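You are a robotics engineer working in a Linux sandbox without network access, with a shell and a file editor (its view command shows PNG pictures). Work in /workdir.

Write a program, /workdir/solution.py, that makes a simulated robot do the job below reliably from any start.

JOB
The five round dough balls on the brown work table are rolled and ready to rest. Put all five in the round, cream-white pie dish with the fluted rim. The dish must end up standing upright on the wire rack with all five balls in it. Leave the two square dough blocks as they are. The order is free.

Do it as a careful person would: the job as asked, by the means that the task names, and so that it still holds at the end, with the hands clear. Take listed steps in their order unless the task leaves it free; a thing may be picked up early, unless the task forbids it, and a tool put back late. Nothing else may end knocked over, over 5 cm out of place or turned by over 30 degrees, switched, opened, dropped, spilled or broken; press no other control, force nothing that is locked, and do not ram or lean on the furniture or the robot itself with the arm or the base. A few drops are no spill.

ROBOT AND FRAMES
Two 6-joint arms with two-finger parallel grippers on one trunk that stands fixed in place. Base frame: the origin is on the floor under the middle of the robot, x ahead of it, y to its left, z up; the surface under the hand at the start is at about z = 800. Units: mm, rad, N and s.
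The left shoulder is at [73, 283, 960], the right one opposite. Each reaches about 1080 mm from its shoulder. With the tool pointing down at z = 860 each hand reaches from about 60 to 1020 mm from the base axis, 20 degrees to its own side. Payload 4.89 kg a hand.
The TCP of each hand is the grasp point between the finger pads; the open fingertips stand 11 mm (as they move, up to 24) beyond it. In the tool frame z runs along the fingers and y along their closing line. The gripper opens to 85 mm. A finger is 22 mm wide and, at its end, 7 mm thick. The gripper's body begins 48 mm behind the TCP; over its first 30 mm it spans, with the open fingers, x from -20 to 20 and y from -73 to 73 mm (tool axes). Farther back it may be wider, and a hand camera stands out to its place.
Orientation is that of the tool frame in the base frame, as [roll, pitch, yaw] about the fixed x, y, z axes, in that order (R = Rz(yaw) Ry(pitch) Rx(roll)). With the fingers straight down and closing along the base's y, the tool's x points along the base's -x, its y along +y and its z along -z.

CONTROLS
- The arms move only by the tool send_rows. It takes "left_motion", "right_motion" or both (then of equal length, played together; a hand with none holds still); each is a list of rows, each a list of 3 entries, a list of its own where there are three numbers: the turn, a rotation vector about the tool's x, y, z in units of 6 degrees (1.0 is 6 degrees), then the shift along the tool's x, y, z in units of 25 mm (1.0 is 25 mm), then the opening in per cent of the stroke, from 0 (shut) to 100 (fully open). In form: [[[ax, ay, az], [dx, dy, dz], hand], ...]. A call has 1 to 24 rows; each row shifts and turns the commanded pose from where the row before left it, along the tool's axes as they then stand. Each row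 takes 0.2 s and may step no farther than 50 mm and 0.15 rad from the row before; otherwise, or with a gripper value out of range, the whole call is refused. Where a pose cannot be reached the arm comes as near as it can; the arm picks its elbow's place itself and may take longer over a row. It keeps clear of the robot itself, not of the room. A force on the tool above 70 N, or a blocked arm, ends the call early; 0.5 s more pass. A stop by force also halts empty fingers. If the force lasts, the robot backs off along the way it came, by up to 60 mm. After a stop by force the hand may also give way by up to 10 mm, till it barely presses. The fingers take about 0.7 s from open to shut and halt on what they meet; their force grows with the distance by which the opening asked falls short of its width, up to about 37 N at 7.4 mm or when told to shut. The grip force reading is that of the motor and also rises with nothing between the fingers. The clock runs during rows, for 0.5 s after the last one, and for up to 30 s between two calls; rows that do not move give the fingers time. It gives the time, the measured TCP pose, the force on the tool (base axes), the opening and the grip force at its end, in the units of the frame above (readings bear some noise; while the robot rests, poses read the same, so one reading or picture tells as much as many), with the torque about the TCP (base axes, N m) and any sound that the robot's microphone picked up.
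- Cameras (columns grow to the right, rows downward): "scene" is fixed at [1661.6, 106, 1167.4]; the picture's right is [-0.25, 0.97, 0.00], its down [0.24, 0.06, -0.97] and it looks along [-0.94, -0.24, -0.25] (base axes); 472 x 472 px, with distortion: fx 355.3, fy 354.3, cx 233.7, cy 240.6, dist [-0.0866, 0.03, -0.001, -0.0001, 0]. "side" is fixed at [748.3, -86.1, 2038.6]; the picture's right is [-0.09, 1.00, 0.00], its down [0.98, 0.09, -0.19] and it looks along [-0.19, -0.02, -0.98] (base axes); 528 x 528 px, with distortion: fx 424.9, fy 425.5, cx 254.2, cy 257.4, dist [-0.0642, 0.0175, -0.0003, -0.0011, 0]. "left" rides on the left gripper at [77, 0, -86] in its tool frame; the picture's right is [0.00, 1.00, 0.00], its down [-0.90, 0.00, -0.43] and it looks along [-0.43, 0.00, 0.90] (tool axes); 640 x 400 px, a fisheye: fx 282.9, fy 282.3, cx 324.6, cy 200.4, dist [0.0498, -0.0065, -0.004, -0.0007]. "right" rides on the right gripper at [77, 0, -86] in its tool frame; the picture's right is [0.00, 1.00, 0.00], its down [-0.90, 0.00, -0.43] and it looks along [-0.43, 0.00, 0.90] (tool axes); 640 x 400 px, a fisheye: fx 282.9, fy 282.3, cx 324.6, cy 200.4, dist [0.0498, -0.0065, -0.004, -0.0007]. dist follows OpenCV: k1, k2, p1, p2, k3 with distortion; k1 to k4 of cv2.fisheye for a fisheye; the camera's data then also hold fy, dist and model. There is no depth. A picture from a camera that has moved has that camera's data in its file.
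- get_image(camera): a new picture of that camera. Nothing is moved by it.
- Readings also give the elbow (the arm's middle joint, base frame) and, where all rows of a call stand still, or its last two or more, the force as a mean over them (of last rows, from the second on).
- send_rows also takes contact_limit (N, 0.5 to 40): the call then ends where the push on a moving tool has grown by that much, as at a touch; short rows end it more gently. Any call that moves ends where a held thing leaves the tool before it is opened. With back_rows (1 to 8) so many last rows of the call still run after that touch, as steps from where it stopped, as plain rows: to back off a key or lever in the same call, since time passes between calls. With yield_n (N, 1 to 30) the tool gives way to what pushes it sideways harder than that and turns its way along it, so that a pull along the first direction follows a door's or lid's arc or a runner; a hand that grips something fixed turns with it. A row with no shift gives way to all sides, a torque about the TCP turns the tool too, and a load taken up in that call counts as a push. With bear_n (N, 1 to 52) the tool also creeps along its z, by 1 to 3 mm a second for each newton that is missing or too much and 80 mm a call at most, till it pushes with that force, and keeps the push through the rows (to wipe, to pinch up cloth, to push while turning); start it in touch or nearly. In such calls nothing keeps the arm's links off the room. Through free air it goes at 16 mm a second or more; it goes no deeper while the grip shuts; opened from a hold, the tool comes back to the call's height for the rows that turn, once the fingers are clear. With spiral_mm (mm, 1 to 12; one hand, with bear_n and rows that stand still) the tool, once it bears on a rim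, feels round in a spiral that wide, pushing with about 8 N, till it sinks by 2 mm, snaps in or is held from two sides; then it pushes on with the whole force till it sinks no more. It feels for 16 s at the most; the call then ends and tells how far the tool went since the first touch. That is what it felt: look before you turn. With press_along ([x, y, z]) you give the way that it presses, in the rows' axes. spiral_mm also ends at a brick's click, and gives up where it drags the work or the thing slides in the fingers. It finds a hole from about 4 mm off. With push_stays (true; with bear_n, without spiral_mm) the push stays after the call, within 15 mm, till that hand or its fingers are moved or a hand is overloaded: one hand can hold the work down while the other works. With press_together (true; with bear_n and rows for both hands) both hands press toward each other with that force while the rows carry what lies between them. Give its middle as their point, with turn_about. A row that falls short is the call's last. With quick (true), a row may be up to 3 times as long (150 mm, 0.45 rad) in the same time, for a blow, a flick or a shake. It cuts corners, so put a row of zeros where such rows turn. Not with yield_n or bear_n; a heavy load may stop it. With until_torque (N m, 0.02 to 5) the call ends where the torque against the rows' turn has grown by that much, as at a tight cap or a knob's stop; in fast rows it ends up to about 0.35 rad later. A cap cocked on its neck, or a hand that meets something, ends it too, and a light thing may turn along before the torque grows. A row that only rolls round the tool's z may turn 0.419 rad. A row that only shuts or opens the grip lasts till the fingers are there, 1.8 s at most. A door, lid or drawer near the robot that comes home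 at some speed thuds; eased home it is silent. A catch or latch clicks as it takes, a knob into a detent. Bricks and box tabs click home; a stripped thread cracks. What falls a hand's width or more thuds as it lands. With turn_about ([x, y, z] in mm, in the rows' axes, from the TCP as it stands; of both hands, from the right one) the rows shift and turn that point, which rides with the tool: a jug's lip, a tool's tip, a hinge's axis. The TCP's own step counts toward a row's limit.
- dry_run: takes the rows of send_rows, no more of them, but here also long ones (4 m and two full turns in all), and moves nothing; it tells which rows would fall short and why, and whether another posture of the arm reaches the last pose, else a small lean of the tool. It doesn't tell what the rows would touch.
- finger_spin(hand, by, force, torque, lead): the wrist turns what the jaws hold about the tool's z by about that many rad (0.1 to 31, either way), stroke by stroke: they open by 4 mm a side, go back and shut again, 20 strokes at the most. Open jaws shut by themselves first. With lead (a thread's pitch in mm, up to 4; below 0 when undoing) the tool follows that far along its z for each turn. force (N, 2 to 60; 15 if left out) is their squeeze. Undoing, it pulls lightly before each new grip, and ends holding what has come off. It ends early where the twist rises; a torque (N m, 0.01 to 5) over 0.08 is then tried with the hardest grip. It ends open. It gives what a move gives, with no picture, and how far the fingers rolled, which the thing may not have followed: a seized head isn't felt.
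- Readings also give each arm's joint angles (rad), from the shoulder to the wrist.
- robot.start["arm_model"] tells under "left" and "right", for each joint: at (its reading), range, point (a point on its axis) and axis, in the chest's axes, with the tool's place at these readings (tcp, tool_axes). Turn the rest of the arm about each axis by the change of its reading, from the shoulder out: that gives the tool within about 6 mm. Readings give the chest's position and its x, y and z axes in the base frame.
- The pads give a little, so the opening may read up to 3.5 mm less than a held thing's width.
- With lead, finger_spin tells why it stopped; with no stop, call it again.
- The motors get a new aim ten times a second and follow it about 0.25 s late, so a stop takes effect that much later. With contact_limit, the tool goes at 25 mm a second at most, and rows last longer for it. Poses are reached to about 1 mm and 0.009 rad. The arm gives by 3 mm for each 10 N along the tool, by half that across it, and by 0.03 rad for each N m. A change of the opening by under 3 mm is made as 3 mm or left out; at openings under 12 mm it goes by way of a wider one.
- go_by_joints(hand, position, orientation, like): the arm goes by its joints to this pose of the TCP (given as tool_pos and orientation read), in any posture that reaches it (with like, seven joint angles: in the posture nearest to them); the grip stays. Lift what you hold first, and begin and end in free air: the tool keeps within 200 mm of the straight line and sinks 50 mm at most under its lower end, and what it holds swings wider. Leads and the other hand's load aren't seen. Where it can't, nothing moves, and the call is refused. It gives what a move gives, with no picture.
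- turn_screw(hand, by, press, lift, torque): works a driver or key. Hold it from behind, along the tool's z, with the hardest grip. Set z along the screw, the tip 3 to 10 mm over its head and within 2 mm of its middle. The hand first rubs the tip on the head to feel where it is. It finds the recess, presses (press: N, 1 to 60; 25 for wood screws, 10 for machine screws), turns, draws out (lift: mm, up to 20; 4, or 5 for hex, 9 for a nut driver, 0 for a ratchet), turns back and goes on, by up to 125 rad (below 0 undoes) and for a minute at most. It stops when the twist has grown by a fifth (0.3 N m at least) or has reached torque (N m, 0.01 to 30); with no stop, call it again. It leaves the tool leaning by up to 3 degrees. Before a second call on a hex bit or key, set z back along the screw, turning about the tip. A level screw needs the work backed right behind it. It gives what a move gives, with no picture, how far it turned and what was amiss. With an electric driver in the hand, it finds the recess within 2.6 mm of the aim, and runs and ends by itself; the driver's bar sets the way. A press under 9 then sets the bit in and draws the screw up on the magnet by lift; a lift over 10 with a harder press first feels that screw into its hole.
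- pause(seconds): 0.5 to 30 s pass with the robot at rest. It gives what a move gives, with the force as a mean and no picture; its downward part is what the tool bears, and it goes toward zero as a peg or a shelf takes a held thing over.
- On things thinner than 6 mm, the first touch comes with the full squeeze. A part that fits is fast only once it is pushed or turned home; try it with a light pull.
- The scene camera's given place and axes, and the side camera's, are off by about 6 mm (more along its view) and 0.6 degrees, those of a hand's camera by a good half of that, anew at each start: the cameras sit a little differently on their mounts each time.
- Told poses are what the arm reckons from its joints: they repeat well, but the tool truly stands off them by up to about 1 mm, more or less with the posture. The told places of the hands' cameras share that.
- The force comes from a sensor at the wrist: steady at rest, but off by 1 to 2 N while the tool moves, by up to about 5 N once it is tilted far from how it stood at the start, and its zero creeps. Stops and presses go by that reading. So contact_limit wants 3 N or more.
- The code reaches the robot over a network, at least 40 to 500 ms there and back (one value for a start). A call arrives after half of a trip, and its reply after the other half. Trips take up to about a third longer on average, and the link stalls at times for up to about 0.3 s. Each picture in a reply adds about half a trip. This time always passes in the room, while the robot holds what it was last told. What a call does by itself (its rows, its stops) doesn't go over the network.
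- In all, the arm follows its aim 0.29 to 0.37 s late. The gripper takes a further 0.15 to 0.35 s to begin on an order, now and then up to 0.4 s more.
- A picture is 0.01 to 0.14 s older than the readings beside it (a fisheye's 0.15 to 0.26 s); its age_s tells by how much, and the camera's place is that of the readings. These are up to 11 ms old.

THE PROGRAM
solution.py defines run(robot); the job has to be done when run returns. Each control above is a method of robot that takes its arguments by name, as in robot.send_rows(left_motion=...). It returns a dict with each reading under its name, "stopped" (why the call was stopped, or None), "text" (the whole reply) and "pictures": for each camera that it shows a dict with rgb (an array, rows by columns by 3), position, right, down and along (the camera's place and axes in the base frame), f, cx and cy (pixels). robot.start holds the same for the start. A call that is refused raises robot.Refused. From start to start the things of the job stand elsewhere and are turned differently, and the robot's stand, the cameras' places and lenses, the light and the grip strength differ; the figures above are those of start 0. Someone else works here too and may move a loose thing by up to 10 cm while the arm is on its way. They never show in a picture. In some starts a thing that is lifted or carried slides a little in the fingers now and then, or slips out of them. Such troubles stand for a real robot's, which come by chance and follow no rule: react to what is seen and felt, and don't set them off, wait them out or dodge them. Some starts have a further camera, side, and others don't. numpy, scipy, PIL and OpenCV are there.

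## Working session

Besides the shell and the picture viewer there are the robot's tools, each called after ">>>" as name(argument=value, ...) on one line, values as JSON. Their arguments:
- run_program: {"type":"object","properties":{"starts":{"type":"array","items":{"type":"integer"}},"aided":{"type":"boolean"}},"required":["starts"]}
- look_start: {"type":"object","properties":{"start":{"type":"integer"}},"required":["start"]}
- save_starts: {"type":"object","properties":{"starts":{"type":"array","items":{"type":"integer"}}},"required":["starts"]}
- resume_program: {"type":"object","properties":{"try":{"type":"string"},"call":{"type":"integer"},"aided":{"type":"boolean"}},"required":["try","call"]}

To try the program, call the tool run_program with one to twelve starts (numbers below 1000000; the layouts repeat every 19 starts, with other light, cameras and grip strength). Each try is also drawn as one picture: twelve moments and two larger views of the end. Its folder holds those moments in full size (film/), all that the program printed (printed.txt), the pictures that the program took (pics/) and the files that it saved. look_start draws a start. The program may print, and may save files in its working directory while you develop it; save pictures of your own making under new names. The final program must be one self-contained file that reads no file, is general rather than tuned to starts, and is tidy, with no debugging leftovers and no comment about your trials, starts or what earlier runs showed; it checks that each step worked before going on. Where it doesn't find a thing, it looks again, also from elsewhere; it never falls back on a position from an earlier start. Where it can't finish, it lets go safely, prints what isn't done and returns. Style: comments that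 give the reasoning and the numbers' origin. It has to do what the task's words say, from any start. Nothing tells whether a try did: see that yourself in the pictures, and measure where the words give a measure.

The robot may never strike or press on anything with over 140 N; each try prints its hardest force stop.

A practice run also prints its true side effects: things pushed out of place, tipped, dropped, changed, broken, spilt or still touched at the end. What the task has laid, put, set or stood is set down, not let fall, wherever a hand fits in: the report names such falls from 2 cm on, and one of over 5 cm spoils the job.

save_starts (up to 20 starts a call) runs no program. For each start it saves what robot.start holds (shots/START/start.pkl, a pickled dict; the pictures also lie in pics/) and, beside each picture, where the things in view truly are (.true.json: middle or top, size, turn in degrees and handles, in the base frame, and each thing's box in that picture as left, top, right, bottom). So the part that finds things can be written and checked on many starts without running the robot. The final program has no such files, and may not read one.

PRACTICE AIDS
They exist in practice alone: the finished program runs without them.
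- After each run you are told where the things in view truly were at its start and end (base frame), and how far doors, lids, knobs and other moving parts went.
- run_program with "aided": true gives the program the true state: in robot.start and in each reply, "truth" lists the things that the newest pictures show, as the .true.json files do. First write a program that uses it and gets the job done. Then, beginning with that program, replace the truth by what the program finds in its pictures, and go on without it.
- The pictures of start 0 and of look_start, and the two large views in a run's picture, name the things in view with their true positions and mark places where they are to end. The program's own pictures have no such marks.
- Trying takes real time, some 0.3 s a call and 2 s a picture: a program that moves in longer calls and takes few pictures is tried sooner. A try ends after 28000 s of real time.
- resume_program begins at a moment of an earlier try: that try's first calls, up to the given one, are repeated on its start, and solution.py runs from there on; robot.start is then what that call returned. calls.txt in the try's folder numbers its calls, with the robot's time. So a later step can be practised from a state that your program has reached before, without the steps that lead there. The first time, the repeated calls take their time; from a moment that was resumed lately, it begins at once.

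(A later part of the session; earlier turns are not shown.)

```bash
cd /workdir && cat mk.sh && wc -l src/*.py && cat src/p0_head.py src/p1_see.py
```

```text
#!/bin/bash
cd /workdir
cat src/p0_head.py src/p1_see.py src/p2_plan.py src/p3_arms.py src/p4_job.py > final.py
if [ "$1" = final ]; then cp final.py solution.py; else cat final.py src/debug.py > solution.py; fi
python3 -c "import solution"
   58 src/debug.py
   90 src/p0_head.py
  297 src/p1_see.py
  223 src/p2_plan.py
  103 src/p3_arms.py
  314 src/p4_job.py
 1085 total
"""Put five dough balls into the pie dish and stand the dish on the wire rack.

The right hand sets the balls into the dish one by one. Then both hands carry the
dish by opposite sides of its wall: full, it weighs about 14 N at 0.12 m from the
rim, which is more torque than one pair of jaws is sure to hold.

Things are found with the hand cameras, and looked at again from close by just before
they are touched, since someone may have moved them. Lengths are in mm, angles in rad.
"""
from collections import namedtuple

import cv2
import numpy as np
from scipy import ndimage
from scipy.spatial.transform import Rotation

# The things. Heights are above what they stand on.
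TABLE_Z = 800.0
BALLS = 5
BALL_MIDDLE = 19.0       # the balls are 50 to 57 wide and 37 to 41 high
BALL_TOP = 41.0
BALL_SQUAT = 0.78        # half height over radius
BLOCK_RADIUS = 38.0      # half the diagonal of a square block
BLOCK_HEIGHT = 24.0
DISH_HEIGHT = 45.0
DISH_FLOOR = 7.0
DISH_RIM = 127.5         # outer radius, midway between the crests and hollows of the flutes
DISH_FOOT = 104.0
DISH_FLAT = 96.0         # radius of the flat floor inside
WALL_TOP = 124.5         # radius of the middle of the wall at the rim
WALL_LEAN = np.radians(27)
RACK_HEIGHT = 18.0
RACK_HALF = np.array([200.0, 130.0])
WORK_EDGE = -520.0       # to the right of this y stand the scale and the tools

# The robot, from its description and arm_model.
HANDS = ("left", "right")
ARM_BASE = {"left": np.array([60.0, 420.0, 960.0]), "right": np.array([60.0, -420.0, 960.0])}
STROKE = 85.0
UP = np.array([0.0, 0.0, 1.0])
POINTING_DOWN = np.diag([-1.0, 1.0, -1.0])

# The handling.
SPARE_REACH = 12.0       # keeps the elbow bent by 0.35 rad
BALL_PLAY = 18.0         # opening beyond a ball's width to go round it
BALL_RELEASE = 6.0       # the same to let it go, between other balls
RING = 64.0              # from the middle ball to the four round it: leaves 10 between and at the wall
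GRIP_SIDE = np.radians(85)  # azimuth from the dish's middle at which the left hand best takes it
WALL_OPENING = 26.0      # 10 to spare on either side of the wall

Pose = namedtuple("Pose", "p R")
Ball = namedtuple("Ball", "centre radius width flaw")
Rack = namedtuple("Rack", "xy yaw")


class Setback(Exception):
    """A step didn't work; the table is looked over again before anything else is tried."""


def turn(axis, angle):
    return Rotation.from_euler(axis, angle).as_matrix()


def heading(angle):
    """Level unit vectors for one angle or an array of them."""
    return np.stack([np.cos(angle), np.sin(angle), np.zeros_like(angle)], -1)


def bearing(vector):
    return np.arctan2(vector[1], vector[0])


def at(xy, z):
    xy = np.asarray(xy, float)[..., :2]
    return np.concatenate([xy, np.full(xy.shape[:-1] + (1,), float(z))], -1)


def apart(a, b):
    """Distance on the table's plane."""
    return np.linalg.norm(np.asarray(a)[..., :2] - np.asarray(b)[..., :2], axis=-1)


def grid(*axes):
    return np.stack(np.meshgrid(*axes, indexing="ij"), -1)


def tip_reach(opening):
    """How far the fingertips stand beyond the TCP: they swing on 57 mm links, from 11 (open) to 24."""
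    return np.sqrt(57.0 ** 2 - (opening / 2 - 5.5) ** 2) - 32.4


# ---------------------------------------------------------------- seeing

class Camera:
    """A picture with the geometry that maps points of the base frame into it."""

    def __init__(self, picture, shift=0.0):
        self.picture = picture
        self.position = np.asarray(picture["position"], float) + shift
        self.axes = np.array([picture["right"], picture["down"], picture["along"]], float)

    def project(self, points):
        x, y, z = np.moveaxis((points - self.position) @ self.axes.T, -1, 0)
        picture, k = self.picture, self.picture["dist"]
        if picture["model"] == "fisheye":
            off_axis = np.hypot(x, y) + 1e-9
            angle = np.minimum(np.arctan2(off_axis, z), 1.4)
            scale = angle * np.polyval([k[3], k[2], k[1], k[0], 1], angle ** 2) / off_axis
            a, b = x * scale, y * scale
        else:
            a, b = np.clip([x, y] / np.maximum(z, 1), -1.2, 1.2)
            r2 = a * a + b * b
            scale = np.polyval([k[4], k[1], k[0], 1], r2)
            a, b = (a * scale + 2 * k[2] * a * b + k[3] * (r2 + 2 * a * a),
                    b * scale + 2 * k[3] * a * b + k[2] * (r2 + 2 * b * b))
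        return np.stack([picture["cx"] + picture["f"] * a, picture["cy"] + picture["fy"] * b], -1)

    def sample(self, layer, points):
        """Values of a picture-sized layer where the points appear; 0 outside the picture."""
        pixels = self.project(points)
        return ndimage.map_coordinates(layer, [pixels[..., 1], pixels[..., 0]], order=1)

    def onto_level(self, point, z):
        """Where the line of sight through the point meets the height z."""
        ray = point - self.position
        return self.position + ray * (z - self.position[2]) / ray[2]


def mount_error(picture, tool, opening):
    """How far a hand camera sits off its told place (tool axes), from the pads in its picture.

    The pads are at known places in the tool frame. Their faces are darker than their grey
    sides and than the table, so the right shift puts every edge between dark and light.
    """
    half, tip, step = opening / 2, tip_reach(opening), 0.6
    heel = tip - 37.5
    edges = [  # from, to, step to the dark side, step to the light side
        ([11, half, heel + 2], [11, half, tip - 4], [-step, 0, 0], [0, step, 0]),
        ([-11, half, heel + 8], [-11, half, tip - 4], [step, 0, 0], [-step, 0, 0]),
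        ([-8, half, tip], [8, half, tip], [0, 0, -step], [0, 0, step]),
        ([11, half + 1, heel], [11, half + 5, heel], [-step, 0, 0], [0, 0, step]),
    ]
    dark, light = (np.vstack([(np.linspace(edge[0], edge[1], 14) + edge[side]) * [1, finger, 1]
                              for edge in edges for finger in (1, -1)]) for side in (2, 3))
    camera = Camera(picture)
    grey = cv2.GaussianBlur(np.log(picture["rgb"].mean(2) + 8), (0, 0), 1.0)
    best = np.zeros(3)
    for span in (np.arange(-12, 12.1, 1.0), np.arange(-1, 1.1, 0.2)):
        shifts = best + grid(span, span, span).reshape(-1, 1, 3)
        contrast = (camera.sample(grey, tool.p + (light - shifts) @ tool.R.T)
                    - camera.sample(grey, tool.p + (dark - shifts) @ tool.R.T))
        score = np.tanh(3 * contrast).mean(1)
        best = shifts[score.argmax(), 0]
    return best if score.max() > 0.45 else None


class View(Camera):
    """A hand camera's picture, sorted by colour into dough, white dish and table."""

    def __init__(self, picture, tool, opening, mount):
        super().__init__(picture, tool.R @ mount)
        self.tool = tool
        value = picture["rgb"].astype(np.float32) / 255
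        linear = np.where(value < 0.04045, value / 12.92, ((value + 0.055) / 1.055) ** 2.4)
        gripper = self.gripper_mask(opening)
        rows, columns = np.indices(gripper.shape)
        in_lens = np.hypot(columns - picture["cx"], rows - picture["cy"]) < 1.07 * picture["f"]
        self.seen = (in_lens & (cv2.dilate(gripper, np.ones((5, 5))) == 0)).astype(np.float32)

        # The gripper is a neutral dark grey, so it tells the colour cast.
        card = linear[in_lens & (cv2.erode(gripper, np.ones((15, 15))) > 0)]
        card = card[card.sum(1) <= np.percentile(card.sum(1), 70)].mean(0) + 1e-4
        red, green, blue = cv2.split(cv2.GaussianBlur(linear * (card[1] / card), (0, 0), 0.7))

        # In linear light, glare changes saturation but not hue. Hue (0 red, 1 yellow) is about
        # 0.16 for the table and 0.45 for dough; saturation is 0.8 for both and 0.2 for the dish.
        self.saturation = (red - blue) / (red + 0.004)
        hue = (green - blue) / (np.maximum(red - blue, 0) + 0.004)
        self.dough = np.clip(np.minimum((hue - 0.31) / 0.1, (self.saturation - 0.6) / 0.12), -1, 1)
        self.light = np.sqrt(blue / card[1])
        self.white = np.clip(np.minimum((0.62 - self.saturation) / 0.15, self.light - 1.6), -1, 1)

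    def gripper_mask(self, opening):
        """The pixels that the hand's own fingers and palm cover."""
        half, tip = opening / 2, tip_reach(opening)
        solids = [  # each is the hull of cuts: (half depth in x, from y, to y, z) in tool axes
            [(11, half, half + 7, tip - 1), (11, half, half + 10, tip - 10), (11, half, half + 10, tip - 38)],
            [(17, half, half + 11, tip - 40), (14, half + 22, half + 30, tip - 44), (17, 8, 48 + half / 2, -68)],
            [(37, 0, 40, -62), (37, 0, 40, -80)],
            [(14, 0, 24, -47), (14, 0, 24, -62)],
        ]
        mask = np.zeros(self.picture["rgb"].shape[:2], np.uint8)
        for cuts in solids:
            corners = np.array([(x, y, z) for depth, inner, outer, z in cuts
                                for x in (-depth, depth) for y in np.linspace(inner, outer, 3)])
            for finger in (1, -1):
                pixels = self.project(self.tool.p + (corners * [1, finger, 1]) @ self.tool.R.T)
                cv2.fillConvexPoly(mask, cv2.convexHull(np.round(pixels).astype(np.int32)), 1)
        return mask

    def plan(self, z, step, *layers):
        """The layers as maps of the level z, over the part of the table that the hands reach."""
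        points = at(grid(np.arange(100, 1250, step), np.arange(-800, 600, step)), z)
        pixels = self.project(points).astype(np.float32)
        maps = [cv2.remap(layer.astype(np.float32), pixels, None, cv2.INTER_LINEAR)
                for layer in (self.seen, *layers)]
        # Beyond 65 degrees from the vertical a map is too smeared to use.
        steep = apart(points, self.position) < 2.15 * (self.position[2] - z)
        return points, (maps[0] > 0.99) & steep, *maps[1:]


def fit_outline(angles, radii, stiffness):
    """Fit radius = size + shift + oval to edge points round a centre, with outliers weighted down.

    The five terms are 1, cos, sin, cos 2a and sin 2a; stiffness holds each of them to zero.
    Gives their factors and the residuals.
    """
    terms = outline_terms(angles)
    weight = np.ones(len(angles))
    for scale in (5, 4, 3, 2.5, 2.5, 2.5):
        factors = np.linalg.solve(terms.T * weight @ terms + np.diag(stiffness), terms.T * weight @ radii)
        weight = 1 / (1 + ((radii - terms @ factors) / scale) ** 2) ** 2
    return factors, radii - terms @ factors


def outline_terms(angles):
    return np.c_[np.ones(len(angles)), np.cos(angles), np.sin(angles), np.cos(2 * angles), np.sin(2 * angles)]


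def outline_ball(view, guess):
    """The lump of dough whose middle is near the guess, or None if it hasn't a ball's size.

    Its outline is traced on a plane square to the line of sight, and its centre lies on that
    plane. The width is that along the line on which the fingers close. The flaw is how far
    the outline strays from an oval, which is what a ball becomes once it has been gripped.
    """
    centre = np.array(guess, float)
    angles, radii = np.radians(np.arange(0, 360, 5)), np.arange(8, 46, 0.5)
    ways, rays = heading(angles)[:, :2], np.arange(len(angles))
    for _ in range(4):
        sight = (centre - view.position) / np.linalg.norm(centre - view.position)
        across = np.cross(sight + [1e-6, 0, 0], UP)
        across /= np.linalg.norm(across)
        # Seen at a slant, a squat ball is an ellipse; shrinking one axis makes it a circle.
        axes = np.array([across, np.cross(sight, across)])
        axes[1] *= np.sqrt(sight[2] ** 2 + BALL_SQUAT ** 2 * (1 - sight[2] ** 2))
        points = centre + (ways[:, None] * radii[:, None]) @ axes
        seen = view.sample(view.seen, points) > 0.99
        dough = view.sample(view.dough, points)
        # The edge is the first lasting end of dough beyond 15 mm; highlights lie farther in.
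        outside = (ndimage.uniform_filter1d(dough, 3) < 0) & (radii > 15)
        ends = (outside | ~seen).argmax(1)
        found = outside[rays, ends] & seen[rays, ends] & (dough[rays, np.maximum(ends - 5, 0)] > 0)
        if found.mean() < 0.4:
            return None
        factors, residual = fit_outline(angles[found], radii[ends[found]] - 0.25 - 26, [0.1, 0.1, 0.1, 1.5, 1.5])
        centre = centre + factors[1:3] @ axes
    outline = ways * (26 + outline_terms(angles) @ factors)[:, None]
    radius = 26 + factors[0]
    if not 23 < radius < 32:
        return None
    return Ball(centre, radius, np.ptp(outline @ axes @ view.tool.R[:, 1]), np.percentile(abs(residual), 80))


def find_dough(view):
    """Every dough-coloured lump on the table, as its middle and its outline_ball."""
    step = 2.0
    points, seen, dough = view.plan(TABLE_Z + BALL_MIDDLE, step, view.dough)
    mask = ndimage.binary_fill_holes(ndimage.binary_opening(seen & (dough > 0)))
    depth = ndimage.gaussian_filter(ndimage.distance_transform_edt(mask) * step, 1)
    lumps = []
    while depth.max() > 14:
        guess = points[np.unravel_index(depth.argmax(), depth.shape)]
        depth[apart(points, guess) < 36] = 0
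        ball = outline_ball(view, guess)
        middle = guess if ball is None else view.onto_level(ball.centre, guess[2])
        if middle[1] > WORK_EDGE and all(apart(middle, other) > 30 for other, _ in lumps):
            lumps.append((middle, ball))
    return lumps


def fit_rim(view, centre):
    """Middle of the dish's rim if it lies within about 15 of the given one, else None.

    Where most of the rim is in sight, its size in the picture tells its true height.
    """
    angles = np.radians(np.arange(0, 360, 2))
    ways, radius = heading(angles), DISH_RIM
    for reach in (20, 12, 10):
        radii = radius + np.arange(-reach, reach, 0.5)
        points = centre + ways[:, None] * radii[:, None]
        light = np.log(view.sample(view.light, points) + 0.1)
        edges = np.clip((-ndimage.gaussian_filter1d(light, 2, order=1)).argmax(1), 8, len(radii) - 9)
        rays = np.arange(len(angles))
        # Against the pale floor the rim makes no clear step; those rays are left out.
        found = ((view.sample(view.seen, points).min(1) > 0.99) & (light[rays, edges - 6] - light[rays, edges + 6] > 0.22)
                 & (view.sample(view.white, points[rays, edges - 8]) > 0)
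                 & (view.sample(view.dough, points[rays, edges + 8]) < 0.5))
        if found.mean() < 0.18:
            return None
        size_known = found.mean() < 0.6
        factors, residual = fit_outline(angles[found], radii[edges[found]] - radius,
                                        [1e6 if size_known else 0.1, 0.1, 0.1, 1e6, 1e6])
        centre, radius = centre + at(factors[1:3], 0), radius + factors[0]
    # The flutes are 2 mm either side of the circle, and the wall inside it is white all round.
    wall = centre + ways * (radius - 10)
    bare = (view.sample(view.seen, wall) > 0.99) & (view.sample(view.dough, wall) < 0)
    if (np.mean(abs(residual) < 4) < 0.75 or np.sum(abs(residual) < 4) < 0.18 * len(angles)
            or np.mean(view.sample(view.white, wall[bare]) > 0) < 0.85 or abs(radius - DISH_RIM) > 14):
        return None
    return view.position + (centre - view.position) * DISH_RIM / radius


def find_dish(view, z):
    """Middle of the dish's rim wherever it is in the view, or None; z is about the rim's height."""
    step = 3.0
    points, seen, white = view.plan(z, step, view.white)
    span = np.arange(-50, 51) * step
    radius = np.linalg.norm(grid(span, span), axis=-1) - DISH_RIM
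    # White just inside the rim and not white just outside; balls cover neither ring.
    wall, outside = (-22 < radius) & (radius < -6), (7 < radius) & (radius < 21)
    kernel = (wall / wall.sum() - outside / outside.sum()) / 2
    match = cv2.filter2D(white * seen, -1, kernel, borderType=cv2.BORDER_CONSTANT)
    return fit_rim(view, points[np.unravel_index(match.argmax(), match.shape)]) if match.max() > 0.2 else None


def holds_ball(view, centre, width):
    """Whether dough fills the gap between the fingers, also where a ball that sank a little would be."""
    across = np.linspace(-0.32, 0.32, 7) * width
    points = centre + grid([0], across, [-8, 0, 8, 16]).reshape(-1, 3) @ view.tool.R.T
    return np.mean(view.sample(view.dough, points) > 0) > 0.85


def sunk_by(view, centre):
    """How far along the fingers a gripped ball has slid from where its centre was."""
    ball = outline_ball(view, centre)
    if ball is None:
        return np.inf
    eye, seen = (np.array([view.position, ball.centre]) - centre) @ view.tool.R
    return eye[2] + (seen[2] - eye[2]) * eye[0] / (eye[0] - seen[0])


def find_rack(view):
    """The rack, from its wires: thin grey lines on the saturated table. None if not seen."""
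    step = 2.0
    points, seen, saturation, dough = view.plan(TABLE_Z + RACK_HEIGHT - 2, step, view.saturation, view.dough)
    background = cv2.morphologyEx(saturation, cv2.MORPH_CLOSE, np.ones((7, 7)))
    # Nothing is told by the grey floor, nor where the dish, its dough or the fingers hide the table.
    hidden = ~ndimage.binary_erosion(seen, iterations=3) | ndimage.binary_opening(background < 0.55, np.ones((13, 13)))
    hidden |= ndimage.binary_dilation(ndimage.binary_erosion(dough > 0, iterations=3), iterations=8)
    hidden = ndimage.binary_dilation(hidden, iterations=2)
    wire = np.maximum(np.clip((background - saturation - 0.04) / 0.08, 0, 1), background < 0.55) * ~hidden
    # Up to +1 on the rack, -1 on bare table, 0 where hidden; the rack's border comes out 4 too wide.
    vote = ((np.minimum(4 * cv2.blur(wire, (9, 9)), 1) * 2 - 1) * ~hidden).astype(np.float32)

    # Coarse: the 400 x 260 rectangles that hold most wire, tried at every 4 degrees.
    coarse = cv2.resize(vote, None, fx=0.25, fy=0.25, interpolation=cv2.INTER_AREA)
    span = np.arange(-31, 32) * 4 * step
    guesses = []
    for yaw in np.radians(np.arange(0, 180, 4)):
        inside = (abs(grid(span, span) @ turn("z", yaw)[:2, :2]) < RACK_HALF).all(-1)
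        match = cv2.filter2D(coarse, -1, inside / inside.sum(), borderType=cv2.BORDER_CONSTANT)
        index = np.array(np.unravel_index(match.argmax(), match.shape))
        guesses.append((match.max(), *points[0, 0, :2] + (4 * index + 1.5) * step, yaw))

    # Fine: rack just inside the border and bare table just outside.
    def border(margin):
        a, b = RACK_HALF + margin
        long, short = np.linspace(-180, 180, 37), np.linspace(-110, 110, 23)
        return np.array([[x, y] for y in (-b, b) for x in long] + [[x, y] for x in (-a, a) for y in short])

    def fit_border(guess):
        place = np.array(guess[1:])
        rings = np.array([border(margin) for margin in (-8, 2, 8, 18)])
        for reach, spread in ((30, 0.07), (5, 0.012)):
            shifts = place[:2] + grid(*[np.linspace(-reach, reach, 13)] * 2).reshape(-1, 2)
            trials = []
            for yaw in place[2] + np.linspace(-spread, spread, 9):
                cells = (shifts[:, None, None] + rings @ turn("z", yaw)[:2, :2].T - points[0, 0, :2]) / step
                score = ndimage.map_coordinates(vote, np.moveaxis(cells, -1, 0), order=1).mean(2) @ [1, 1, -1, -1] / 4
                trials.append((score.max(), *shifts[score.argmax()], yaw))
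            score, *place = max(trials)
        return score, *place

    score, x, y, yaw = max(map(fit_border, sorted(guesses)[-3:]))
    # A border that is wholly in sight scores 1, one half hidden by the dish 0.4 to 0.6.
    return Rack(np.array([x, y]), yaw) if score > 0.36 else None
```

```bash
cd /workdir && cat src/p2_plan.py src/p3_arms.py
```

```text
# ---------------------------------------------------------------- planning

class Table:
    """Where the things were last seen. The dish is given by the middle of its foot."""

    def __init__(self):
        self.dish = None
        self.rack = None
        self.balls = []
        self.blocks = []

    def in_dish(self, point):
        return self.dish is not None and apart(point, self.dish) < DISH_FOOT

    def loose_balls(self):
        """The balls still to be fetched, the nearest to the dish first."""
        loose = [ball for ball in self.balls if not self.in_dish(ball.centre)]
        roundest = sorted(loose, key=lambda ball: ball.flaw)[:max(BALLS - len(self.balls) + len(loose), 0)]
        return sorted(roundest, key=lambda ball: apart(ball.centre, self.dish))

    def move_dish(self, place):
        """The dish stands elsewhere now, and the balls in it have gone along."""
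        self.balls = [ball._replace(centre=ball.centre + place - self.dish) if self.in_dish(ball.centre) else ball
                      for ball in self.balls]
        self.dish = place

    def within_rack(self, points):
        """How far inside the rack's frame the points lie; negative outside."""
        local = (points[..., :2] - self.rack.xy) @ turn("z", self.rack.yaw)[:2, :2]
        return (RACK_HALF - abs(local)).min(-1)

    def level(self, point, foot=0.0):
        """Height of the middle of a foot of that radius here; beside the rack it rests aslant on its edge."""
        outside = np.inf if self.rack is None else -self.within_rack(point)
        if outside >= foot:
            return TABLE_Z
        return TABLE_Z + RACK_HEIGHT * (foot / (foot + outside) if outside > 0 else 1)

    def support(self, point):
        """Height of the surface on which a ball at this point lies."""
        return self.dish[2] + DISH_FLOOR if self.in_dish(point) else self.level(point)

    def clearance(self, points, but=None, dish=True):
        """Least distance from the points to any known thing but the one given, up to 30."""
        height = points[:, 2] - TABLE_Z
        gaps = [np.linalg.norm((points - ball.centre) / [1, 1, BALL_SQUAT], axis=1) - ball.radius
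                for ball in self.balls if ball is not but]
        gaps += [np.maximum(apart(points, block) - BLOCK_RADIUS, height - BLOCK_HEIGHT) for block in self.blocks]
        if self.rack is not None:
            gaps.append(np.maximum(-self.within_rack(points), height - RACK_HEIGHT))
        if dish and self.dish is not None:
            # In a cut through the dish the wall is a line down from the rim, 10 thick with its flutes.
            cut = np.c_[apart(points, self.dish) - WALL_TOP, points[:, 2] - self.dish[2] - DISH_HEIGHT]
            down = -np.array([np.sin(WALL_LEAN), np.cos(WALL_LEAN)])
            gaps.append(np.linalg.norm(cut - np.maximum(cut @ down, 0)[:, None] * down, axis=1) - 5)
        return np.min(gaps, initial=30.0)


def hand_outline(pose, opening):
    """Points on the outside of the fingers, the knuckles, the palm and the camera."""
    half, tip = opening / 2, tip_reach(opening)
    fingers = [(x, finger * (half + out), tip - back) for finger in (1, -1) for x in (-11, 0, 11)
               for out, back in ((0, 0), (7, 0), (13, 10), (13, 24), (14, 38), (32, 45))]
    palm = grid([-20, 20], [-60, -30, 0, 30, 60], [-48]).reshape(-1, 3)
    camera = grid([57, 77, 100], [-25, 0, 25], [-82]).reshape(-1, 3)
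    return pose.p + np.vstack([fingers, palm, camera]) @ pose.R.T


def spare_reach(hand, pose):
    """By how much the arm could stretch or fold beyond this pose; the lengths are those of arm_model."""
    wrist = pose.p - 242 * pose.R[:, 2] - ARM_BASE[hand]
    # The wrist is set 134 off the arm's plane, toward the robot's middle.
    swing = bearing(wrist) + np.sign(ARM_BASE[hand][1]) * np.arcsin(134 / max(apart(wrist, [0, 0]), 134))
    link = np.cross(pose.R[:, 2], heading(swing + np.pi / 2))
    forearm = wrist - 100 * link / np.linalg.norm(link)
    stretch = np.hypot(forearm @ heading(swing), forearm[2])
    return min(816 - stretch, stretch - 170)


def leaning(yaw, lean):
    """Fingers down, tipped forward about their closing line so that both stay equally high."""
    return turn("z", yaw) @ turn("y", -lean) @ POINTING_DOWN


def backed(pose, distance):
    return Pose(pose.p - distance * pose.R[:, 2], pose.R)


def raised(pose, height):
    return Pose(pose.p + height * UP, pose.R)


def overhead(x, y, z, lean=0):
    return Pose(np.array([x, y, z], float), leaning(0.0, np.radians(lean)))


def plan_view(point):
    """A pose from which the right hand's camera looks down on the point, as steeply as the arm reaches."""
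    poses = [overhead(point[0] - back, point[1], 1150, back / 20) for back in range(40, 400, 40)]
    return next((pose for pose in poses if spare_reach("right", pose) > 2 * SPARE_REACH), poses[-1])


def pinch_opening(ball):
    """Dough holds by being dented: 8 for a small ball, 11 for a big and heavier one. More leaves flats."""
    return 0.55 * ball.width + 15


def around_ball(centre, R):
    """The hand round a ball, as low as it can be, since dough creeps down the pads.

    The lowest corner of a fingertip stays 3 above the surface once the fingers have closed.
    """
    height = 3 + 22 * abs(R[2, 2]) + 11 * abs(R[2, 0]) - BALL_MIDDLE
    return Pose(centre + R[:, 2] * height / R[2, 2], R)


def plan_pick(table, ball):
    """The right hand's pose round the ball: in reach, clear of its neighbours, and upright if it can."""
    outward = bearing(ball.centre - ARM_BASE["right"])
    options = []
    for lean in np.radians([0, 10, 20, 28, 35, 40]):
        for twist in np.radians(np.arange(-80, 81, 10)):
            pose = around_ball(ball.centre, leaning(outward + twist, lean))
            if min(spare_reach("right", pose), spare_reach("right", raised(pose, 60))) > SPARE_REACH:
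                gap = table.clearance(hand_outline(pose, ball.width + BALL_PLAY), but=ball)
                options.append((min(gap, 12) - 8 * lean - 2 * abs(twist), lean, pose))
    if not options:
        raise Setback("a ball lies out of reach")
    return max(options, key=lambda option: option[0])[1:]


def plan_place(table, ball, lean):
    """A free spot in the dish and the hand's orientation there.

    One ball goes in the middle and four round it, which leaves room for the fingers between
    them, also for those that carry the dish later. Other spots serve if a ball has shifted.
    """
    middle = table.dish + (DISH_FLOOR + BALL_MIDDLE) * UP
    outward = bearing(middle - ARM_BASE["right"])
    spots = [(middle, 4.0)] + [(middle + RING * heading(angle), -np.cos(4 * (angle - GRIP_SIDE)))
                               for angle in GRIP_SIDE + np.radians(np.arange(0, 360, 15))]
    options = []
    for spot, liking in spots:
        room = min([apart(spot, other.centre) - other.radius - ball.radius for other in table.balls] + [6])
        for tilt in {lean, min(lean, np.radians(20)), min(lean, np.radians(10))} if room > -3 else ():
            for twist in np.radians(np.arange(-80, 81, 16)):
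                R = leaning(outward + twist, tilt)
                gap = table.clearance(hand_outline(around_ball(spot, R), ball.width + BALL_RELEASE))
                options.append((2 * room + min(gap, 10) + liking - 6 * (lean - tilt) - abs(twist) / 2, spot, R))
    if not options:
        raise Setback("there is no free spot in the dish")
    return max(options, key=lambda option: option[0])[1:]


def on_wall(hand, dish, side, lean):
    """A hand astride the dish's wall, with the pads flat on it and their middle 15 below the rim.

    The left hand is at the azimuth side and the right hand opposite. The lean tips the hand
    in the plane of the wall, away from the robot, which adds reach.
    """
    outward = heading(side if hand == "left" else side - np.pi)
    down = -outward * np.sin(WALL_LEAN) - UP * np.cos(WALL_LEAN)
    closing = np.cross(down, heading(side + np.pi / 2))
    R = np.c_[np.cross(closing, down), closing, down] @ turn("y", -lean)
    return Pose(dish + WALL_TOP * outward + DISH_HEIGHT * UP + 15 * down - 8 * R[:, 2], R)


def grips(dish, side, leans):
    return {hand: on_wall(hand, dish, side, leans[hand]) for hand in HANDS}


def least_reach(poses):
    return min(spare_reach(hand, raised(pose, lift)) for hand, pose in poses.items() for lift in (0, 25))


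def plan_lift(table, leans):
    """The side from which to take the dish where it stands: the fingers must miss balls and blocks."""
    options = []
    for side in np.radians(np.arange(55, 146, 5)):
        poses = grips(table.dish, side, leans)
        gap = min(table.clearance(hand_outline(pose, WALL_OPENING), dish=False) for pose in poses.values())
        options.append((2 * min(gap, 6) + 4 * min(least_reach(poses) - SPARE_REACH, 0) - 4 * abs(side - GRIP_SIDE), side))
    return max(options)


def plan_set_down(table, leans):
    """The spot on the rack and the side there: as central as both arms reach, with the whole foot on it."""
    options = []
    for along, across in grid(np.arange(-84, 85, 14), [-12, 0, 12]).reshape(-1, 2):
        spot = at(table.rack.xy, TABLE_Z + RACK_HEIGHT) + turn("z", table.rack.yaw) @ [along, across, 0]
        for side in np.radians(np.arange(90, 146, 9)):
            spare = least_reach(grips(spot, side, leans))
            score = min(spare, 35) + 4 * min(spare - SPARE_REACH, 0) - 0.5 * abs(along) - abs(across) - 3 * side
            options.append((score, spot, side))
    return max(options, key=lambda option: option[0])


def plan_carry(table):
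    """The hands' leans, their side at the start, the spot on the rack, and their side there."""
    options = []
    for left, right in ((10, 10), (25, 10), (15, 25), (30, 20), (30, 30)):
        leans = {"left": np.radians(left), "right": np.radians(right)}
        lift, set_down = plan_lift(table, leans), plan_set_down(table, leans)
        options.append((lift[0] + set_down[0] - 0.2 * (left + right), leans, lift[1], *set_down[1:]))
    return max(options, key=lambda option: option[0])[1:]


def plan_route(table, spot):
    """The dish's way to the spot, bowed to the left as far as it takes not to pass over a block."""
    start = table.dish
    left = heading(bearing(spot - start) + np.pi / 2)

    def route(share, bow):
        return at(start + share * (spot - start) + 4 * share * (1 - share) * bow * left, start[2])

    def score(bow):
        points = np.array([route(share, bow) for share in np.linspace(0.1, 0.9, 17)])
        return min([apart(points, block).min() for block in table.blocks] + [DISH_RIM + BLOCK_RADIUS]) - bow / 10

    bow = max(range(0, 101, 20), key=score)
    return lambda share: route(share, bow)


# ---------------------------------------------------------------- moving

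def between(start, goal, share):
    """A pose on the straight way. Turns go by way of pointing down, never round the wrist's limit."""
    first, last = (Rotation.from_matrix(pose.R @ POINTING_DOWN).as_rotvec() for pose in (start, goal))
    return Pose(start.p + share * (goal.p - start.p),
                Rotation.from_rotvec(first + share * (last - first)).as_matrix() @ POINTING_DOWN)


class Arms:
    """Both arms, moved to poses in the base frame.

    Rows are steps from the commanded pose, which is kept in aim. For a free hand it is the
    measured pose. Loaded hands give way, so theirs is reckoned along until a stop resets it.
    """

    def __init__(self, robot):
        self.robot = robot
        self.reading = robot.start
        self.loaded = False
        self.aim = {hand: self.pose(hand) for hand in HANDS}
        self.opening = dict.fromkeys(HANDS, STROKE)
        self.mount = {hand: mount_error(robot.start["pictures"][hand], self.pose(hand), self.gap(hand))
                      for hand in HANDS}

    def pose(self, hand):
        return Pose(np.array(self.reading[f"{hand}_tool_pos"], float),
                    Rotation.from_euler("xyz", self.reading[f"{hand}_orientation"]).as_matrix())

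    def gap(self, hand):
        return float(self.reading[f"{hand}_opening"])

    def force(self, hand):
        return np.array(self.reading[f"{hand}_force"], float)

    def send(self, paths, **guards):
        """Play one pose a row for each hand in paths; tells why the call was stopped, or None."""
        motions = {}
        for hand, path in paths.items():
            motions[f"{hand}_motion"] = [
                [(Rotation.from_matrix(a.R.T @ b.R).as_rotvec(degrees=True) / 6).tolist(),
                 (a.R.T @ (b.p - a.p) / 25).tolist(), 100 * self.opening[hand] / STROKE]
                for a, b in zip([self.aim[hand]] + path, path)]
        try:
            self.reading = self.robot.send_rows(**motions, **guards)
        except self.robot.Refused as refusal:
            return f"refused: {refusal}"
        stopped = self.reading["stopped"]
        if not stopped and any(np.linalg.norm(self.pose(hand).p - path[-1].p) > 15 for hand, path in paths.items()):
            stopped = "an arm fell short"
        if self.loaded and not stopped:
            self.aim.update({hand: path[-1] for hand, path in paths.items()})
        else:
            self.aim = {hand: self.pose(hand) for hand in HANDS}
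        return stopped

    def follow(self, way, speed, **guards):
        """Go along way(share), which gives each hand's pose, easing in and out; speed is the peak in mm/s."""
        marks = [way(share) for share in np.linspace(0, 1, 21)]
        # A turn counts as a move on a 300 mm arm, so that 225 mm/s keeps both limits of a row.
        length = 20 * max(max(np.linalg.norm(b[hand].p - a[hand].p),
                              300 * Rotation.from_matrix(a[hand].R.T @ b[hand].R).magnitude())
                          for a, b in zip(marks, marks[1:]) for hand in a)
        rows = max(np.ceil(1.5 * length / (0.2 * speed)), 2)
        calls = int(np.ceil(rows / 24))
        phase = np.linspace(0, 1, int(np.ceil(rows / calls)) + 1)[1:]
        for call in range(calls):
            poses = [way((call + share) / calls) for share in phase ** 2 * (3 - 2 * phase)]
            stopped = self.send({hand: [pose[hand] for pose in poses] for hand in poses[0]}, **guards)
            if stopped:
                return stopped
        return None

    def try_move(self, goals, speed=220, **guards):
        """Go straight to each hand's goal; tells why that was stopped, or None."""
        starts = dict(self.aim)
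        return self.follow(lambda share: {hand: between(starts[hand], goal, share) for hand, goal in goals.items()},
                           speed, **guards)

    def move(self, goals, speed=220):
        stopped = self.try_move(goals, speed)
        if stopped:
            raise Setback(f"a move was stopped ({stopped})")

    def feel_to(self, goals, limit, slack):
        """Go slowly to the goals, stopping at a touch of limit N; one within slack of them is no harm."""
        stopped = self.try_move(goals, 60, contact_limit=limit)
        if stopped and any(np.linalg.norm(self.pose(hand).p - goal.p) > slack for hand, goal in goals.items()):
            raise Setback(f"a hand didn't get down to its place ({stopped})")

    def grip(self, rows=4, **openings):
        """Set the openings; four rows outlast the gripper's delay of up to 0.75 s."""
        self.opening.update({hand: float(np.clip(opening, 0, STROKE)) for hand, opening in openings.items()})
        return self.send({hand: [self.aim[hand]] * rows for hand in openings})

    def look(self, hand):
        picture = self.robot.get_image(camera=hand)["pictures"][hand]
        if self.mount[hand] is None:
            self.mount[hand] = mount_error(picture, self.pose(hand), self.gap(hand))
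        mount = np.zeros(3) if self.mount[hand] is None else self.mount[hand]
        return View(picture, self.pose(hand), self.gap(hand), mount)
```

```bash
cd /workdir && cat src/p4_job.py src/debug.py
```

```text
# ---------------------------------------------------------------- the job

# A hand camera has a free view from 15 degrees behind it to 35 ahead, and far to either side.
TABLE_VIEWS = [overhead(400, 40, 1240), overhead(560, 60, 1200), overhead(340, -100, 1240),
               overhead(460, 130, 1100), overhead(700, -200, 1200), overhead(760, 40, 1100, 15)]
RACK_VIEWS = [overhead(640, -290, 1240, 3), overhead(740, -240, 1220, 8), overhead(560, -380, 1260),
              overhead(700, -60, 1200, 10)]
# Above the right arm's work, with the forearm over everything on the counter to the left.
LEFT_REST = overhead(330, 300, 1240)
CLEAR_Z = 900.0          # from this height on, empty fingers pass over all that they work with
HOVER = 85.0             # from here a hand camera sees what is to be gripped, and the fingers are clear
TRIAL_LIFT = 16.0
DISH_LIFT = 38.0         # clears the rack and the blocks, with 4 of sag
SETBACKS = 12


class Job:
    def __init__(self, robot):
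        self.arms = Arms(robot)
        self.table = Table()

    def travel(self, **goals):
        """Bring empty hands to their goals, first rising clear if they are low."""
        aim = self.arms.aim
        low = {hand: raised(aim[hand], CLEAR_Z - aim[hand].p[2]) for hand in goals if aim[hand].p[2] < CLEAR_Z - 15}
        if low:
            self.arms.move(low, 120)
        self.arms.move(goals)

    def look_from(self, pose):
        self.arms.opening["right"] = STROKE
        self.travel(right=pose)
        return self.arms.look("right")

    def see_dish(self, view):
        """The middle of the dish's foot as this view shows it, or None."""
        table = self.table
        rim = None if table.dish is None else fit_rim(view, table.dish + DISH_HEIGHT * UP)
        if rim is None:
            rim = find_dish(view, (TABLE_Z if table.dish is None else table.dish[2]) + DISH_HEIGHT)
        if rim is None:
            return None
        level = table.level(rim, DISH_FOOT)
        return at(view.onto_level(rim, level + DISH_HEIGHT), level)

    def see_dough(self, view):
        """Bring the balls and blocks up to date with a view; gives the balls that it shows."""
        table = self.table
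        balls, others = [], []
        for middle, ball in find_dough(view):
            # A ball strays from an oval by up to 1.5 and a square block by 2.3 or more.
            # In the dish there are no blocks, but neighbours blur the outline.
            if ball is not None and ball.flaw < (3.0 if table.in_dish(middle) else 1.9):
                balls.append(ball._replace(centre=view.onto_level(ball.centre, table.support(middle) + BALL_MIDDLE)))
            else:
                others.append(middle)

        def remains(point, fresh):
            """Not seen anew, but hidden or still showing as dough; otherwise it has been moved."""
            showing = view.sample(view.seen, point[None])[0] < 0.99 or view.sample(view.dough, point[None])[0] > 0
            return showing and all(apart(point, other) > 35 for other in fresh)

        table.balls = balls + [old for old in table.balls if remains(old.centre, [new.centre for new in balls])]
        table.blocks = [block for block in others + [old for old in table.blocks if remains(old, others)]
                        if not table.in_dish(block) and all(apart(block, ball.centre) > 35 for ball in table.balls)]
        return balls

    def survey(self):
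        """Look from one place after another until the dish and all five balls are found."""
        table = self.table
        views = TABLE_VIEWS
        if table.dish is not None and not table.loose_balls():
            views = [plan_view(table.dish)] + views
        table.balls, dish = [], None
        for pose in views:
            view = self.look_from(pose)
            if dish is None:
                dish = self.see_dish(view)
                table.dish = table.dish if dish is None else dish
            self.see_dough(view)
            if dish is not None and len(table.balls) >= BALLS:
                return
        if dish is None:
            raise Setback("the dish is not to be seen")

    def locate_rack(self):
        """A rack that is partly out of sight can fit wrongly, so two views have to agree."""
        found = [] if self.table.rack is None else [self.table.rack]
        for pose in RACK_VIEWS:
            rack = find_rack(self.look_from(pose))
            if rack is not None:
                if any(apart(rack.xy, other.xy) < 15 and abs(np.sin(rack.yaw - other.yaw)) < 0.1 for other in found):
                    self.table.rack = rack
                    return
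                found.append(rack)
        raise Setback("the rack is not to be seen")

    def approach(self, ball):
        """Hover over the ball, following it if it has been moved; gives it as seen from there."""
        arms, table = self.arms, self.table
        for _ in range(4):
            lean, pose = plan_pick(table, ball)
            arms.opening["right"] = min(ball.width + BALL_PLAY, STROKE)
            self.travel(right=backed(pose, HOVER))
            expected = ball.centre
            view = arms.look("right")
            dish = self.see_dish(view)
            if dish is not None and apart(dish, table.dish) > 20:
                table.move_dish(dish)
            near = [seen for seen in self.see_dough(view)
                    if apart(seen.centre, expected) < 125 and not table.in_dish(seen.centre)]
            if not near:
                raise Setback("a ball is no longer where it was")
            ball = min(near, key=lambda seen: apart(seen.centre, expected))
            if apart(ball.centre, expected) < 12:
                return ball, lean, around_ball(ball.centre, pose.R)
        raise Setback("a ball doesn't stay in one place")

    def pick_up(self, ball, pose):
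        """Close on the ball and try the grip with a lift from which it can't fall far."""
        arms = self.arms
        arms.feel_to({"right": pose}, limit=5, slack=4)
        close = outline_ball(arms.look("right"), ball.centre)
        if close is None or np.linalg.norm(close.centre - ball.centre) > 7:
            raise Setback("the ball isn't between the fingers")
        arms.grip(rows=2, right=pinch_opening(ball) + 4)
        arms.grip(right=pinch_opening(ball))
        arms.try_move({"right": raised(pose, TRIAL_LIFT)}, 80)
        # A sound grip lets the ball sink by up to 5.
        if sunk_by(arms.look("right"), close.centre + TRIAL_LIFT * UP) > 7.5:
            arms.try_move({"right": pose}, 60, contact_limit=5)
            raise Setback("the ball didn't come up with the hand")

    def put_in_dish(self, ball, pose, lean):
        """Carry the ball that was gripped in that pose to a free spot in the dish, or else back."""
        arms, table = self.arms, self.table
        hold = pose.R.T @ (ball.centre - pose.p)
        # Just high enough to pass over the rim and other balls after sinking 8 in the fingers.
        height = pose.p[2] + table.dish[2] + DISH_FLOOR + BALL_TOP + 10 + BALL_MIDDLE - ball.centre[2]

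        def aloft(goal):
            return {"right": Pose(at(goal.p, height), goal.R)}

        def in_hand(view):
            return holds_ball(view, view.tool.p + view.tool.R @ hold, arms.gap("right"))

        try:
            arms.move(aloft(pose), 110)
            for _ in range(4):
                spot, R = plan_place(table, ball, lean)
                arms.move(aloft(around_ball(spot, R)), 170)
                view = arms.look("right")
                if not in_hand(view):
                    raise Setback("the ball has slipped out of the hand")
                dish = self.see_dish(view)
                if dish is None:
                    raise Setback("the dish is no longer under the ball")
                shift = dish - table.dish
                table.move_dish(dish)
                if np.linalg.norm(shift) < 10:
                    arms.feel_to({"right": around_ball(spot + shift, R)}, limit=5, slack=8)
                    table.balls = [other._replace(centre=spot + shift) if other is ball else other
                                   for other in table.balls]
                    return
            raise Setback("the dish doesn't stay in one place")
        except Setback:
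            if in_hand(arms.look("right")):
                arms.try_move(aloft(arms.aim["right"]), 110)
                arms.try_move(aloft(pose), 170)
                arms.try_move({"right": pose}, 60, contact_limit=5)
            raise

    def fetch(self, ball):
        """Take one ball from the table and set it down in the dish."""
        arms = self.arms
        ball, lean, pose = self.approach(ball)
        try:
            self.pick_up(ball, pose)
            self.put_in_dish(ball, pose, lean)
        finally:
            # Out between the neighbours before the fingers open any wider.
            arms.grip(right=max(ball.width + BALL_RELEASE, arms.gap("right")))
            arms.try_move({"right": Pose(at(arms.aim["right"].p, CLEAR_Z), arms.aim["right"].R)}, 120)

    def reach_for_dish(self, side, leans):
        """Put both hands astride the dish's wall."""
        arms, table = self.arms, self.table
        arms.opening.update(left=WALL_OPENING, right=WALL_OPENING)
        self.travel(**{hand: raised(pose, HOVER) for hand, pose in grips(table.dish, side, leans).items()})
        # Each hand goes by its own camera, whose errors it shares.
        seen = {hand: self.see_dish(arms.look(hand)) for hand in HANDS}
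        found = [dish for dish in seen.values() if dish is not None]
        if not found:
            raise Setback("the dish is no longer where it was")
        if any(apart(dish, table.dish) > 12 for dish in found):
            table.move_dish(found[-1])
            raise Setback("the dish has been moved")
        poses = {hand: on_wall(hand, found[0] if seen[hand] is None else seen[hand], side, leans[hand])
                 for hand in HANDS}
        arms.move({hand: backed(pose, 42) for hand, pose in poses.items()}, 100)
        arms.feel_to(poses, limit=8, slack=12)

    def check_dish_held(self):
        """The wall reads 5 to 9 between the jaws; shut jaws read 0."""
        if not all(2.5 < self.arms.gap(hand) < 14 for hand in HANDS):
            raise Setback("a hand hasn't got the dish's wall")

    def load(self, unloaded):
        return {hand: unloaded[hand] - self.arms.force(hand)[2] for hand in HANDS}

    def set_dish_down(self, unloaded):
        """Lower the dish until whatever is under it bears it, and only then open."""
        arms = self.arms
        for _ in range(20):
            load = self.load(unloaded)
            if sum(load.values()) < 2.5:
                break
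            arms.try_move({hand: raised(arms.aim[hand], -3 * (load[hand] > -2)) for hand in HANDS})
        arms.loaded = False
        arms.grip(left=WALL_OPENING, right=WALL_OPENING)

    def carry_dish(self):
        """Carry the dish level between both hands and stand it on the rack."""
        arms, table = self.arms, self.table
        leans, side, spot, last_side = plan_carry(table)
        if least_reach(grips(spot, last_side, leans)) < 0:
            raise Setback("the rack is out of reach of both hands")
        route = plan_route(table, spot)
        try:
            self.reach_for_dish(side, leans)
            unloaded = {hand: arms.force(hand)[2] for hand in HANDS}
            try:
                arms.loaded = True
                arms.grip(left=0, right=0)
                self.check_dish_held()
                arms.move({hand: raised(arms.aim[hand], TABLE_Z + DISH_LIFT - table.dish[2]) for hand in HANDS}, 40)
                self.check_dish_held()
                if sum(self.load(unloaded).values()) < 8:
                    raise Setback("the dish hasn't come up")
                start = dict(arms.aim)

                def way(share):
                    R = turn("z", share * (last_side - side))
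                    return {hand: Pose(route(share) + R @ (pose.p - table.dish), R @ pose.R)
                            for hand, pose in start.items()}

                stopped = arms.follow(way, 100)
                if stopped:
                    raise Setback(f"the carry was stopped ({stopped})")
                self.check_dish_held()
            finally:
                self.set_dish_down(unloaded)
                middle = np.mean([arms.pose(hand).p for hand in HANDS], 0)
                table.move_dish(at(middle, table.level(middle, DISH_FOOT)))
        finally:
            # Back along the wall until the fingers are over the rim, then up.
            arms.try_move({hand: backed(arms.aim[hand], 60) for hand in HANDS}, 60)
            arms.try_move({hand: raised(backed(arms.aim[hand], 50), 90) for hand in HANDS})
            self.travel(left=LEFT_REST)

    def dish_on_rack(self):
        """The foot may stand over the frame by 15; its middle is then still 89 inside."""
        return self.table.within_rack(self.table.dish) > DISH_FOOT - 15

    def advance(self):
        """Look the table over and do the next thing; tells whether nothing was left to do."""
        table = self.table
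        if table.rack is None:
            self.travel(left=LEFT_REST)
            self.locate_rack()
        self.survey()
        if table.loose_balls():
            self.fetch(table.loose_balls()[0])
            return False
        rack = table.rack
        self.locate_rack()
        if apart(rack.xy, table.rack.xy) > 15:
            # The heights at which the dish and the balls were reckoned may be wrong now.
            return False
        if not self.dish_on_rack():
            self.carry_dish()
            return False
        return True

    def report(self, finished):
        """Print what the last pictures show to be left undone."""
        table = self.table
        inside = sum(table.in_dish(ball.centre) for ball in table.balls)
        undone = [] if inside >= BALLS else [f"only {inside} of the {BALLS} balls are seen in the dish"]
        if not (finished and self.dish_on_rack()):
            undone.append("the dish isn't seen standing on the rack")
        print(f"Not done: {'; '.join(undone)}." if undone else "Done: the dish stands on the rack with all five balls.")

    def run(self):
        finished, setbacks = False, 0
        # A step for each ball, one for the dish and one to check, and as many again for repeats.
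        for _ in range(2 * (BALLS + 2) + SETBACKS):
            try:
                finished = self.advance()
            except Setback as setback:
                print(f"Setback: {setback}.")
                setbacks += 1
            if finished or setbacks == SETBACKS:
                break
        low = {hand: raised(pose, 1000 - pose.p[2]) for hand, pose in self.arms.aim.items() if pose.p[2] < 1000}
        if low:
            self.arms.try_move(low, 120)
        self.report(finished)


def run(robot):
    Job(robot).run()


import pickle as _pk, builtins as _b, traceback as _tb
_log = None
def _p(*a):
    global _log
    _log = _log or open('log.txt', 'w')
    _b.print(*a, file=_log, flush=True)
def print(*a):
    _p(*a); _b.print(*[str(x)[:150] for x in a])
def _r(v): return None if v is None else np.round(v, 1).tolist()

class _Spy:
    """Practice only: logs calls and the truth."""
    def __init__(s, r):
        s.r, s.start, s.Refused, s.known, s.job, s.n = r, r.start, r.Refused, {}, None, 0
        s.note(r.start)
    def note(s, rep):
        for t in rep.get('truth', []):
            if 'centre' not in t or t['name'] not in ('dough ball', 'dough block', 'pie dish', 'cooling rack'): continue
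            k = s.known.setdefault(t['name'], [])
            c = np.array(t['centre'])
            if not k or min(np.linalg.norm(c - o) for o in k) > 2.5:
                k.append(c); _p('      truth', t['name'], t['centre'], t.get('yaw'), t.get('tilt'))
    def send_rows(s, **kw):
        rep = s.r.send_rows(**kw); s.n += 1
        f = lambda v, d=0: ' '.join(f'{x:.{d}f}' for x in v)
        _p(f"   [{s.n}] t={rep['clock']:.1f}", *[f"{h[0].upper()} n{len(kw[h+'_motion'])} p({f(rep[h+'_tool_pos'],1)}) F({f(rep[h+'_force'],1)}) T({f(rep[h+'_wrist_torque'],2)}) o{rep[h+'_opening']}/{kw[h+'_motion'][-1][2]*.85:.1f} g{rep[h+'_grasp_force']}" for h in HANDS if h+'_motion' in kw], 'STOP '+str(rep['stopped']) if rep['stopped'] else '', *[l for l in rep['text'].split('\n') if 'sound' in l.lower() or 'heard' in l.lower()])
        s.note(rep); return rep
    def get_image(s, **kw):
        rep = s.r.get_image(**kw); s.n += 1
        a = s.job.arms; h = kw['camera']
        if h in HANDS:
            p = a.pose(h)
            _p(f'   [{s.n}] pic', h)
            _pk.dump(dict(picture=rep['pictures'][h], p=p.p, R=p.R, opening=a.gap(h), mount=a.mount[h], truth=rep.get('truth')), open(f'view{s.n:03d}_{h}.pkl', 'wb'))
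        s.note(rep); return rep
    def pause(s, **kw):
        rep = s.r.pause(**kw); s.n += 1; return rep

def _wrap(owner, name, show):
    f = owner[name] if isinstance(owner, dict) else getattr(owner, name)
    def g(*a, **k):
        r = f(*a, **k); _p('     ', name, show(r, *a)); return r
    if isinstance(owner, dict): owner[name] = g
    else: setattr(owner, name, g)
_wrap(Job, 'see_dish', lambda r, *a: _r(r))
_wrap(Job, 'see_dough', lambda r, j, v: ([(*np.round(b.centre[:2]).astype(int).tolist(), round(float(b.flaw), 1)) for b in r], 'known', len(j.table.balls), 'blocks', [np.round(b[:2]).astype(int).tolist() for b in j.table.blocks]))
_wrap(globals(), 'find_rack', lambda r, *a: r and (_r(r.xy), round(np.degrees(r.yaw))))
_wrap(globals(), 'plan_carry', lambda r, t: ({h: round(np.degrees(v)) for h, v in r[0].items()}, 'reach', round(least_reach(grips(t.dish, r[1], r[0]))), round(least_reach(grips(r[2], r[3], r[0]))), _r(r[2]), _r(np.degrees([r[1], r[3]]))))
_wrap(globals(), 'plan_place', lambda r, t, b, l: (_r(r[0]), 'width', _r(b.width), 'lean', round(np.degrees(l))))
_wrap(globals(), 'sunk_by', lambda r, *a: _r(r))


def run(robot):
    spy = _Spy(robot)
    spy.job = Job(spy)
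    spy.job.run()
```

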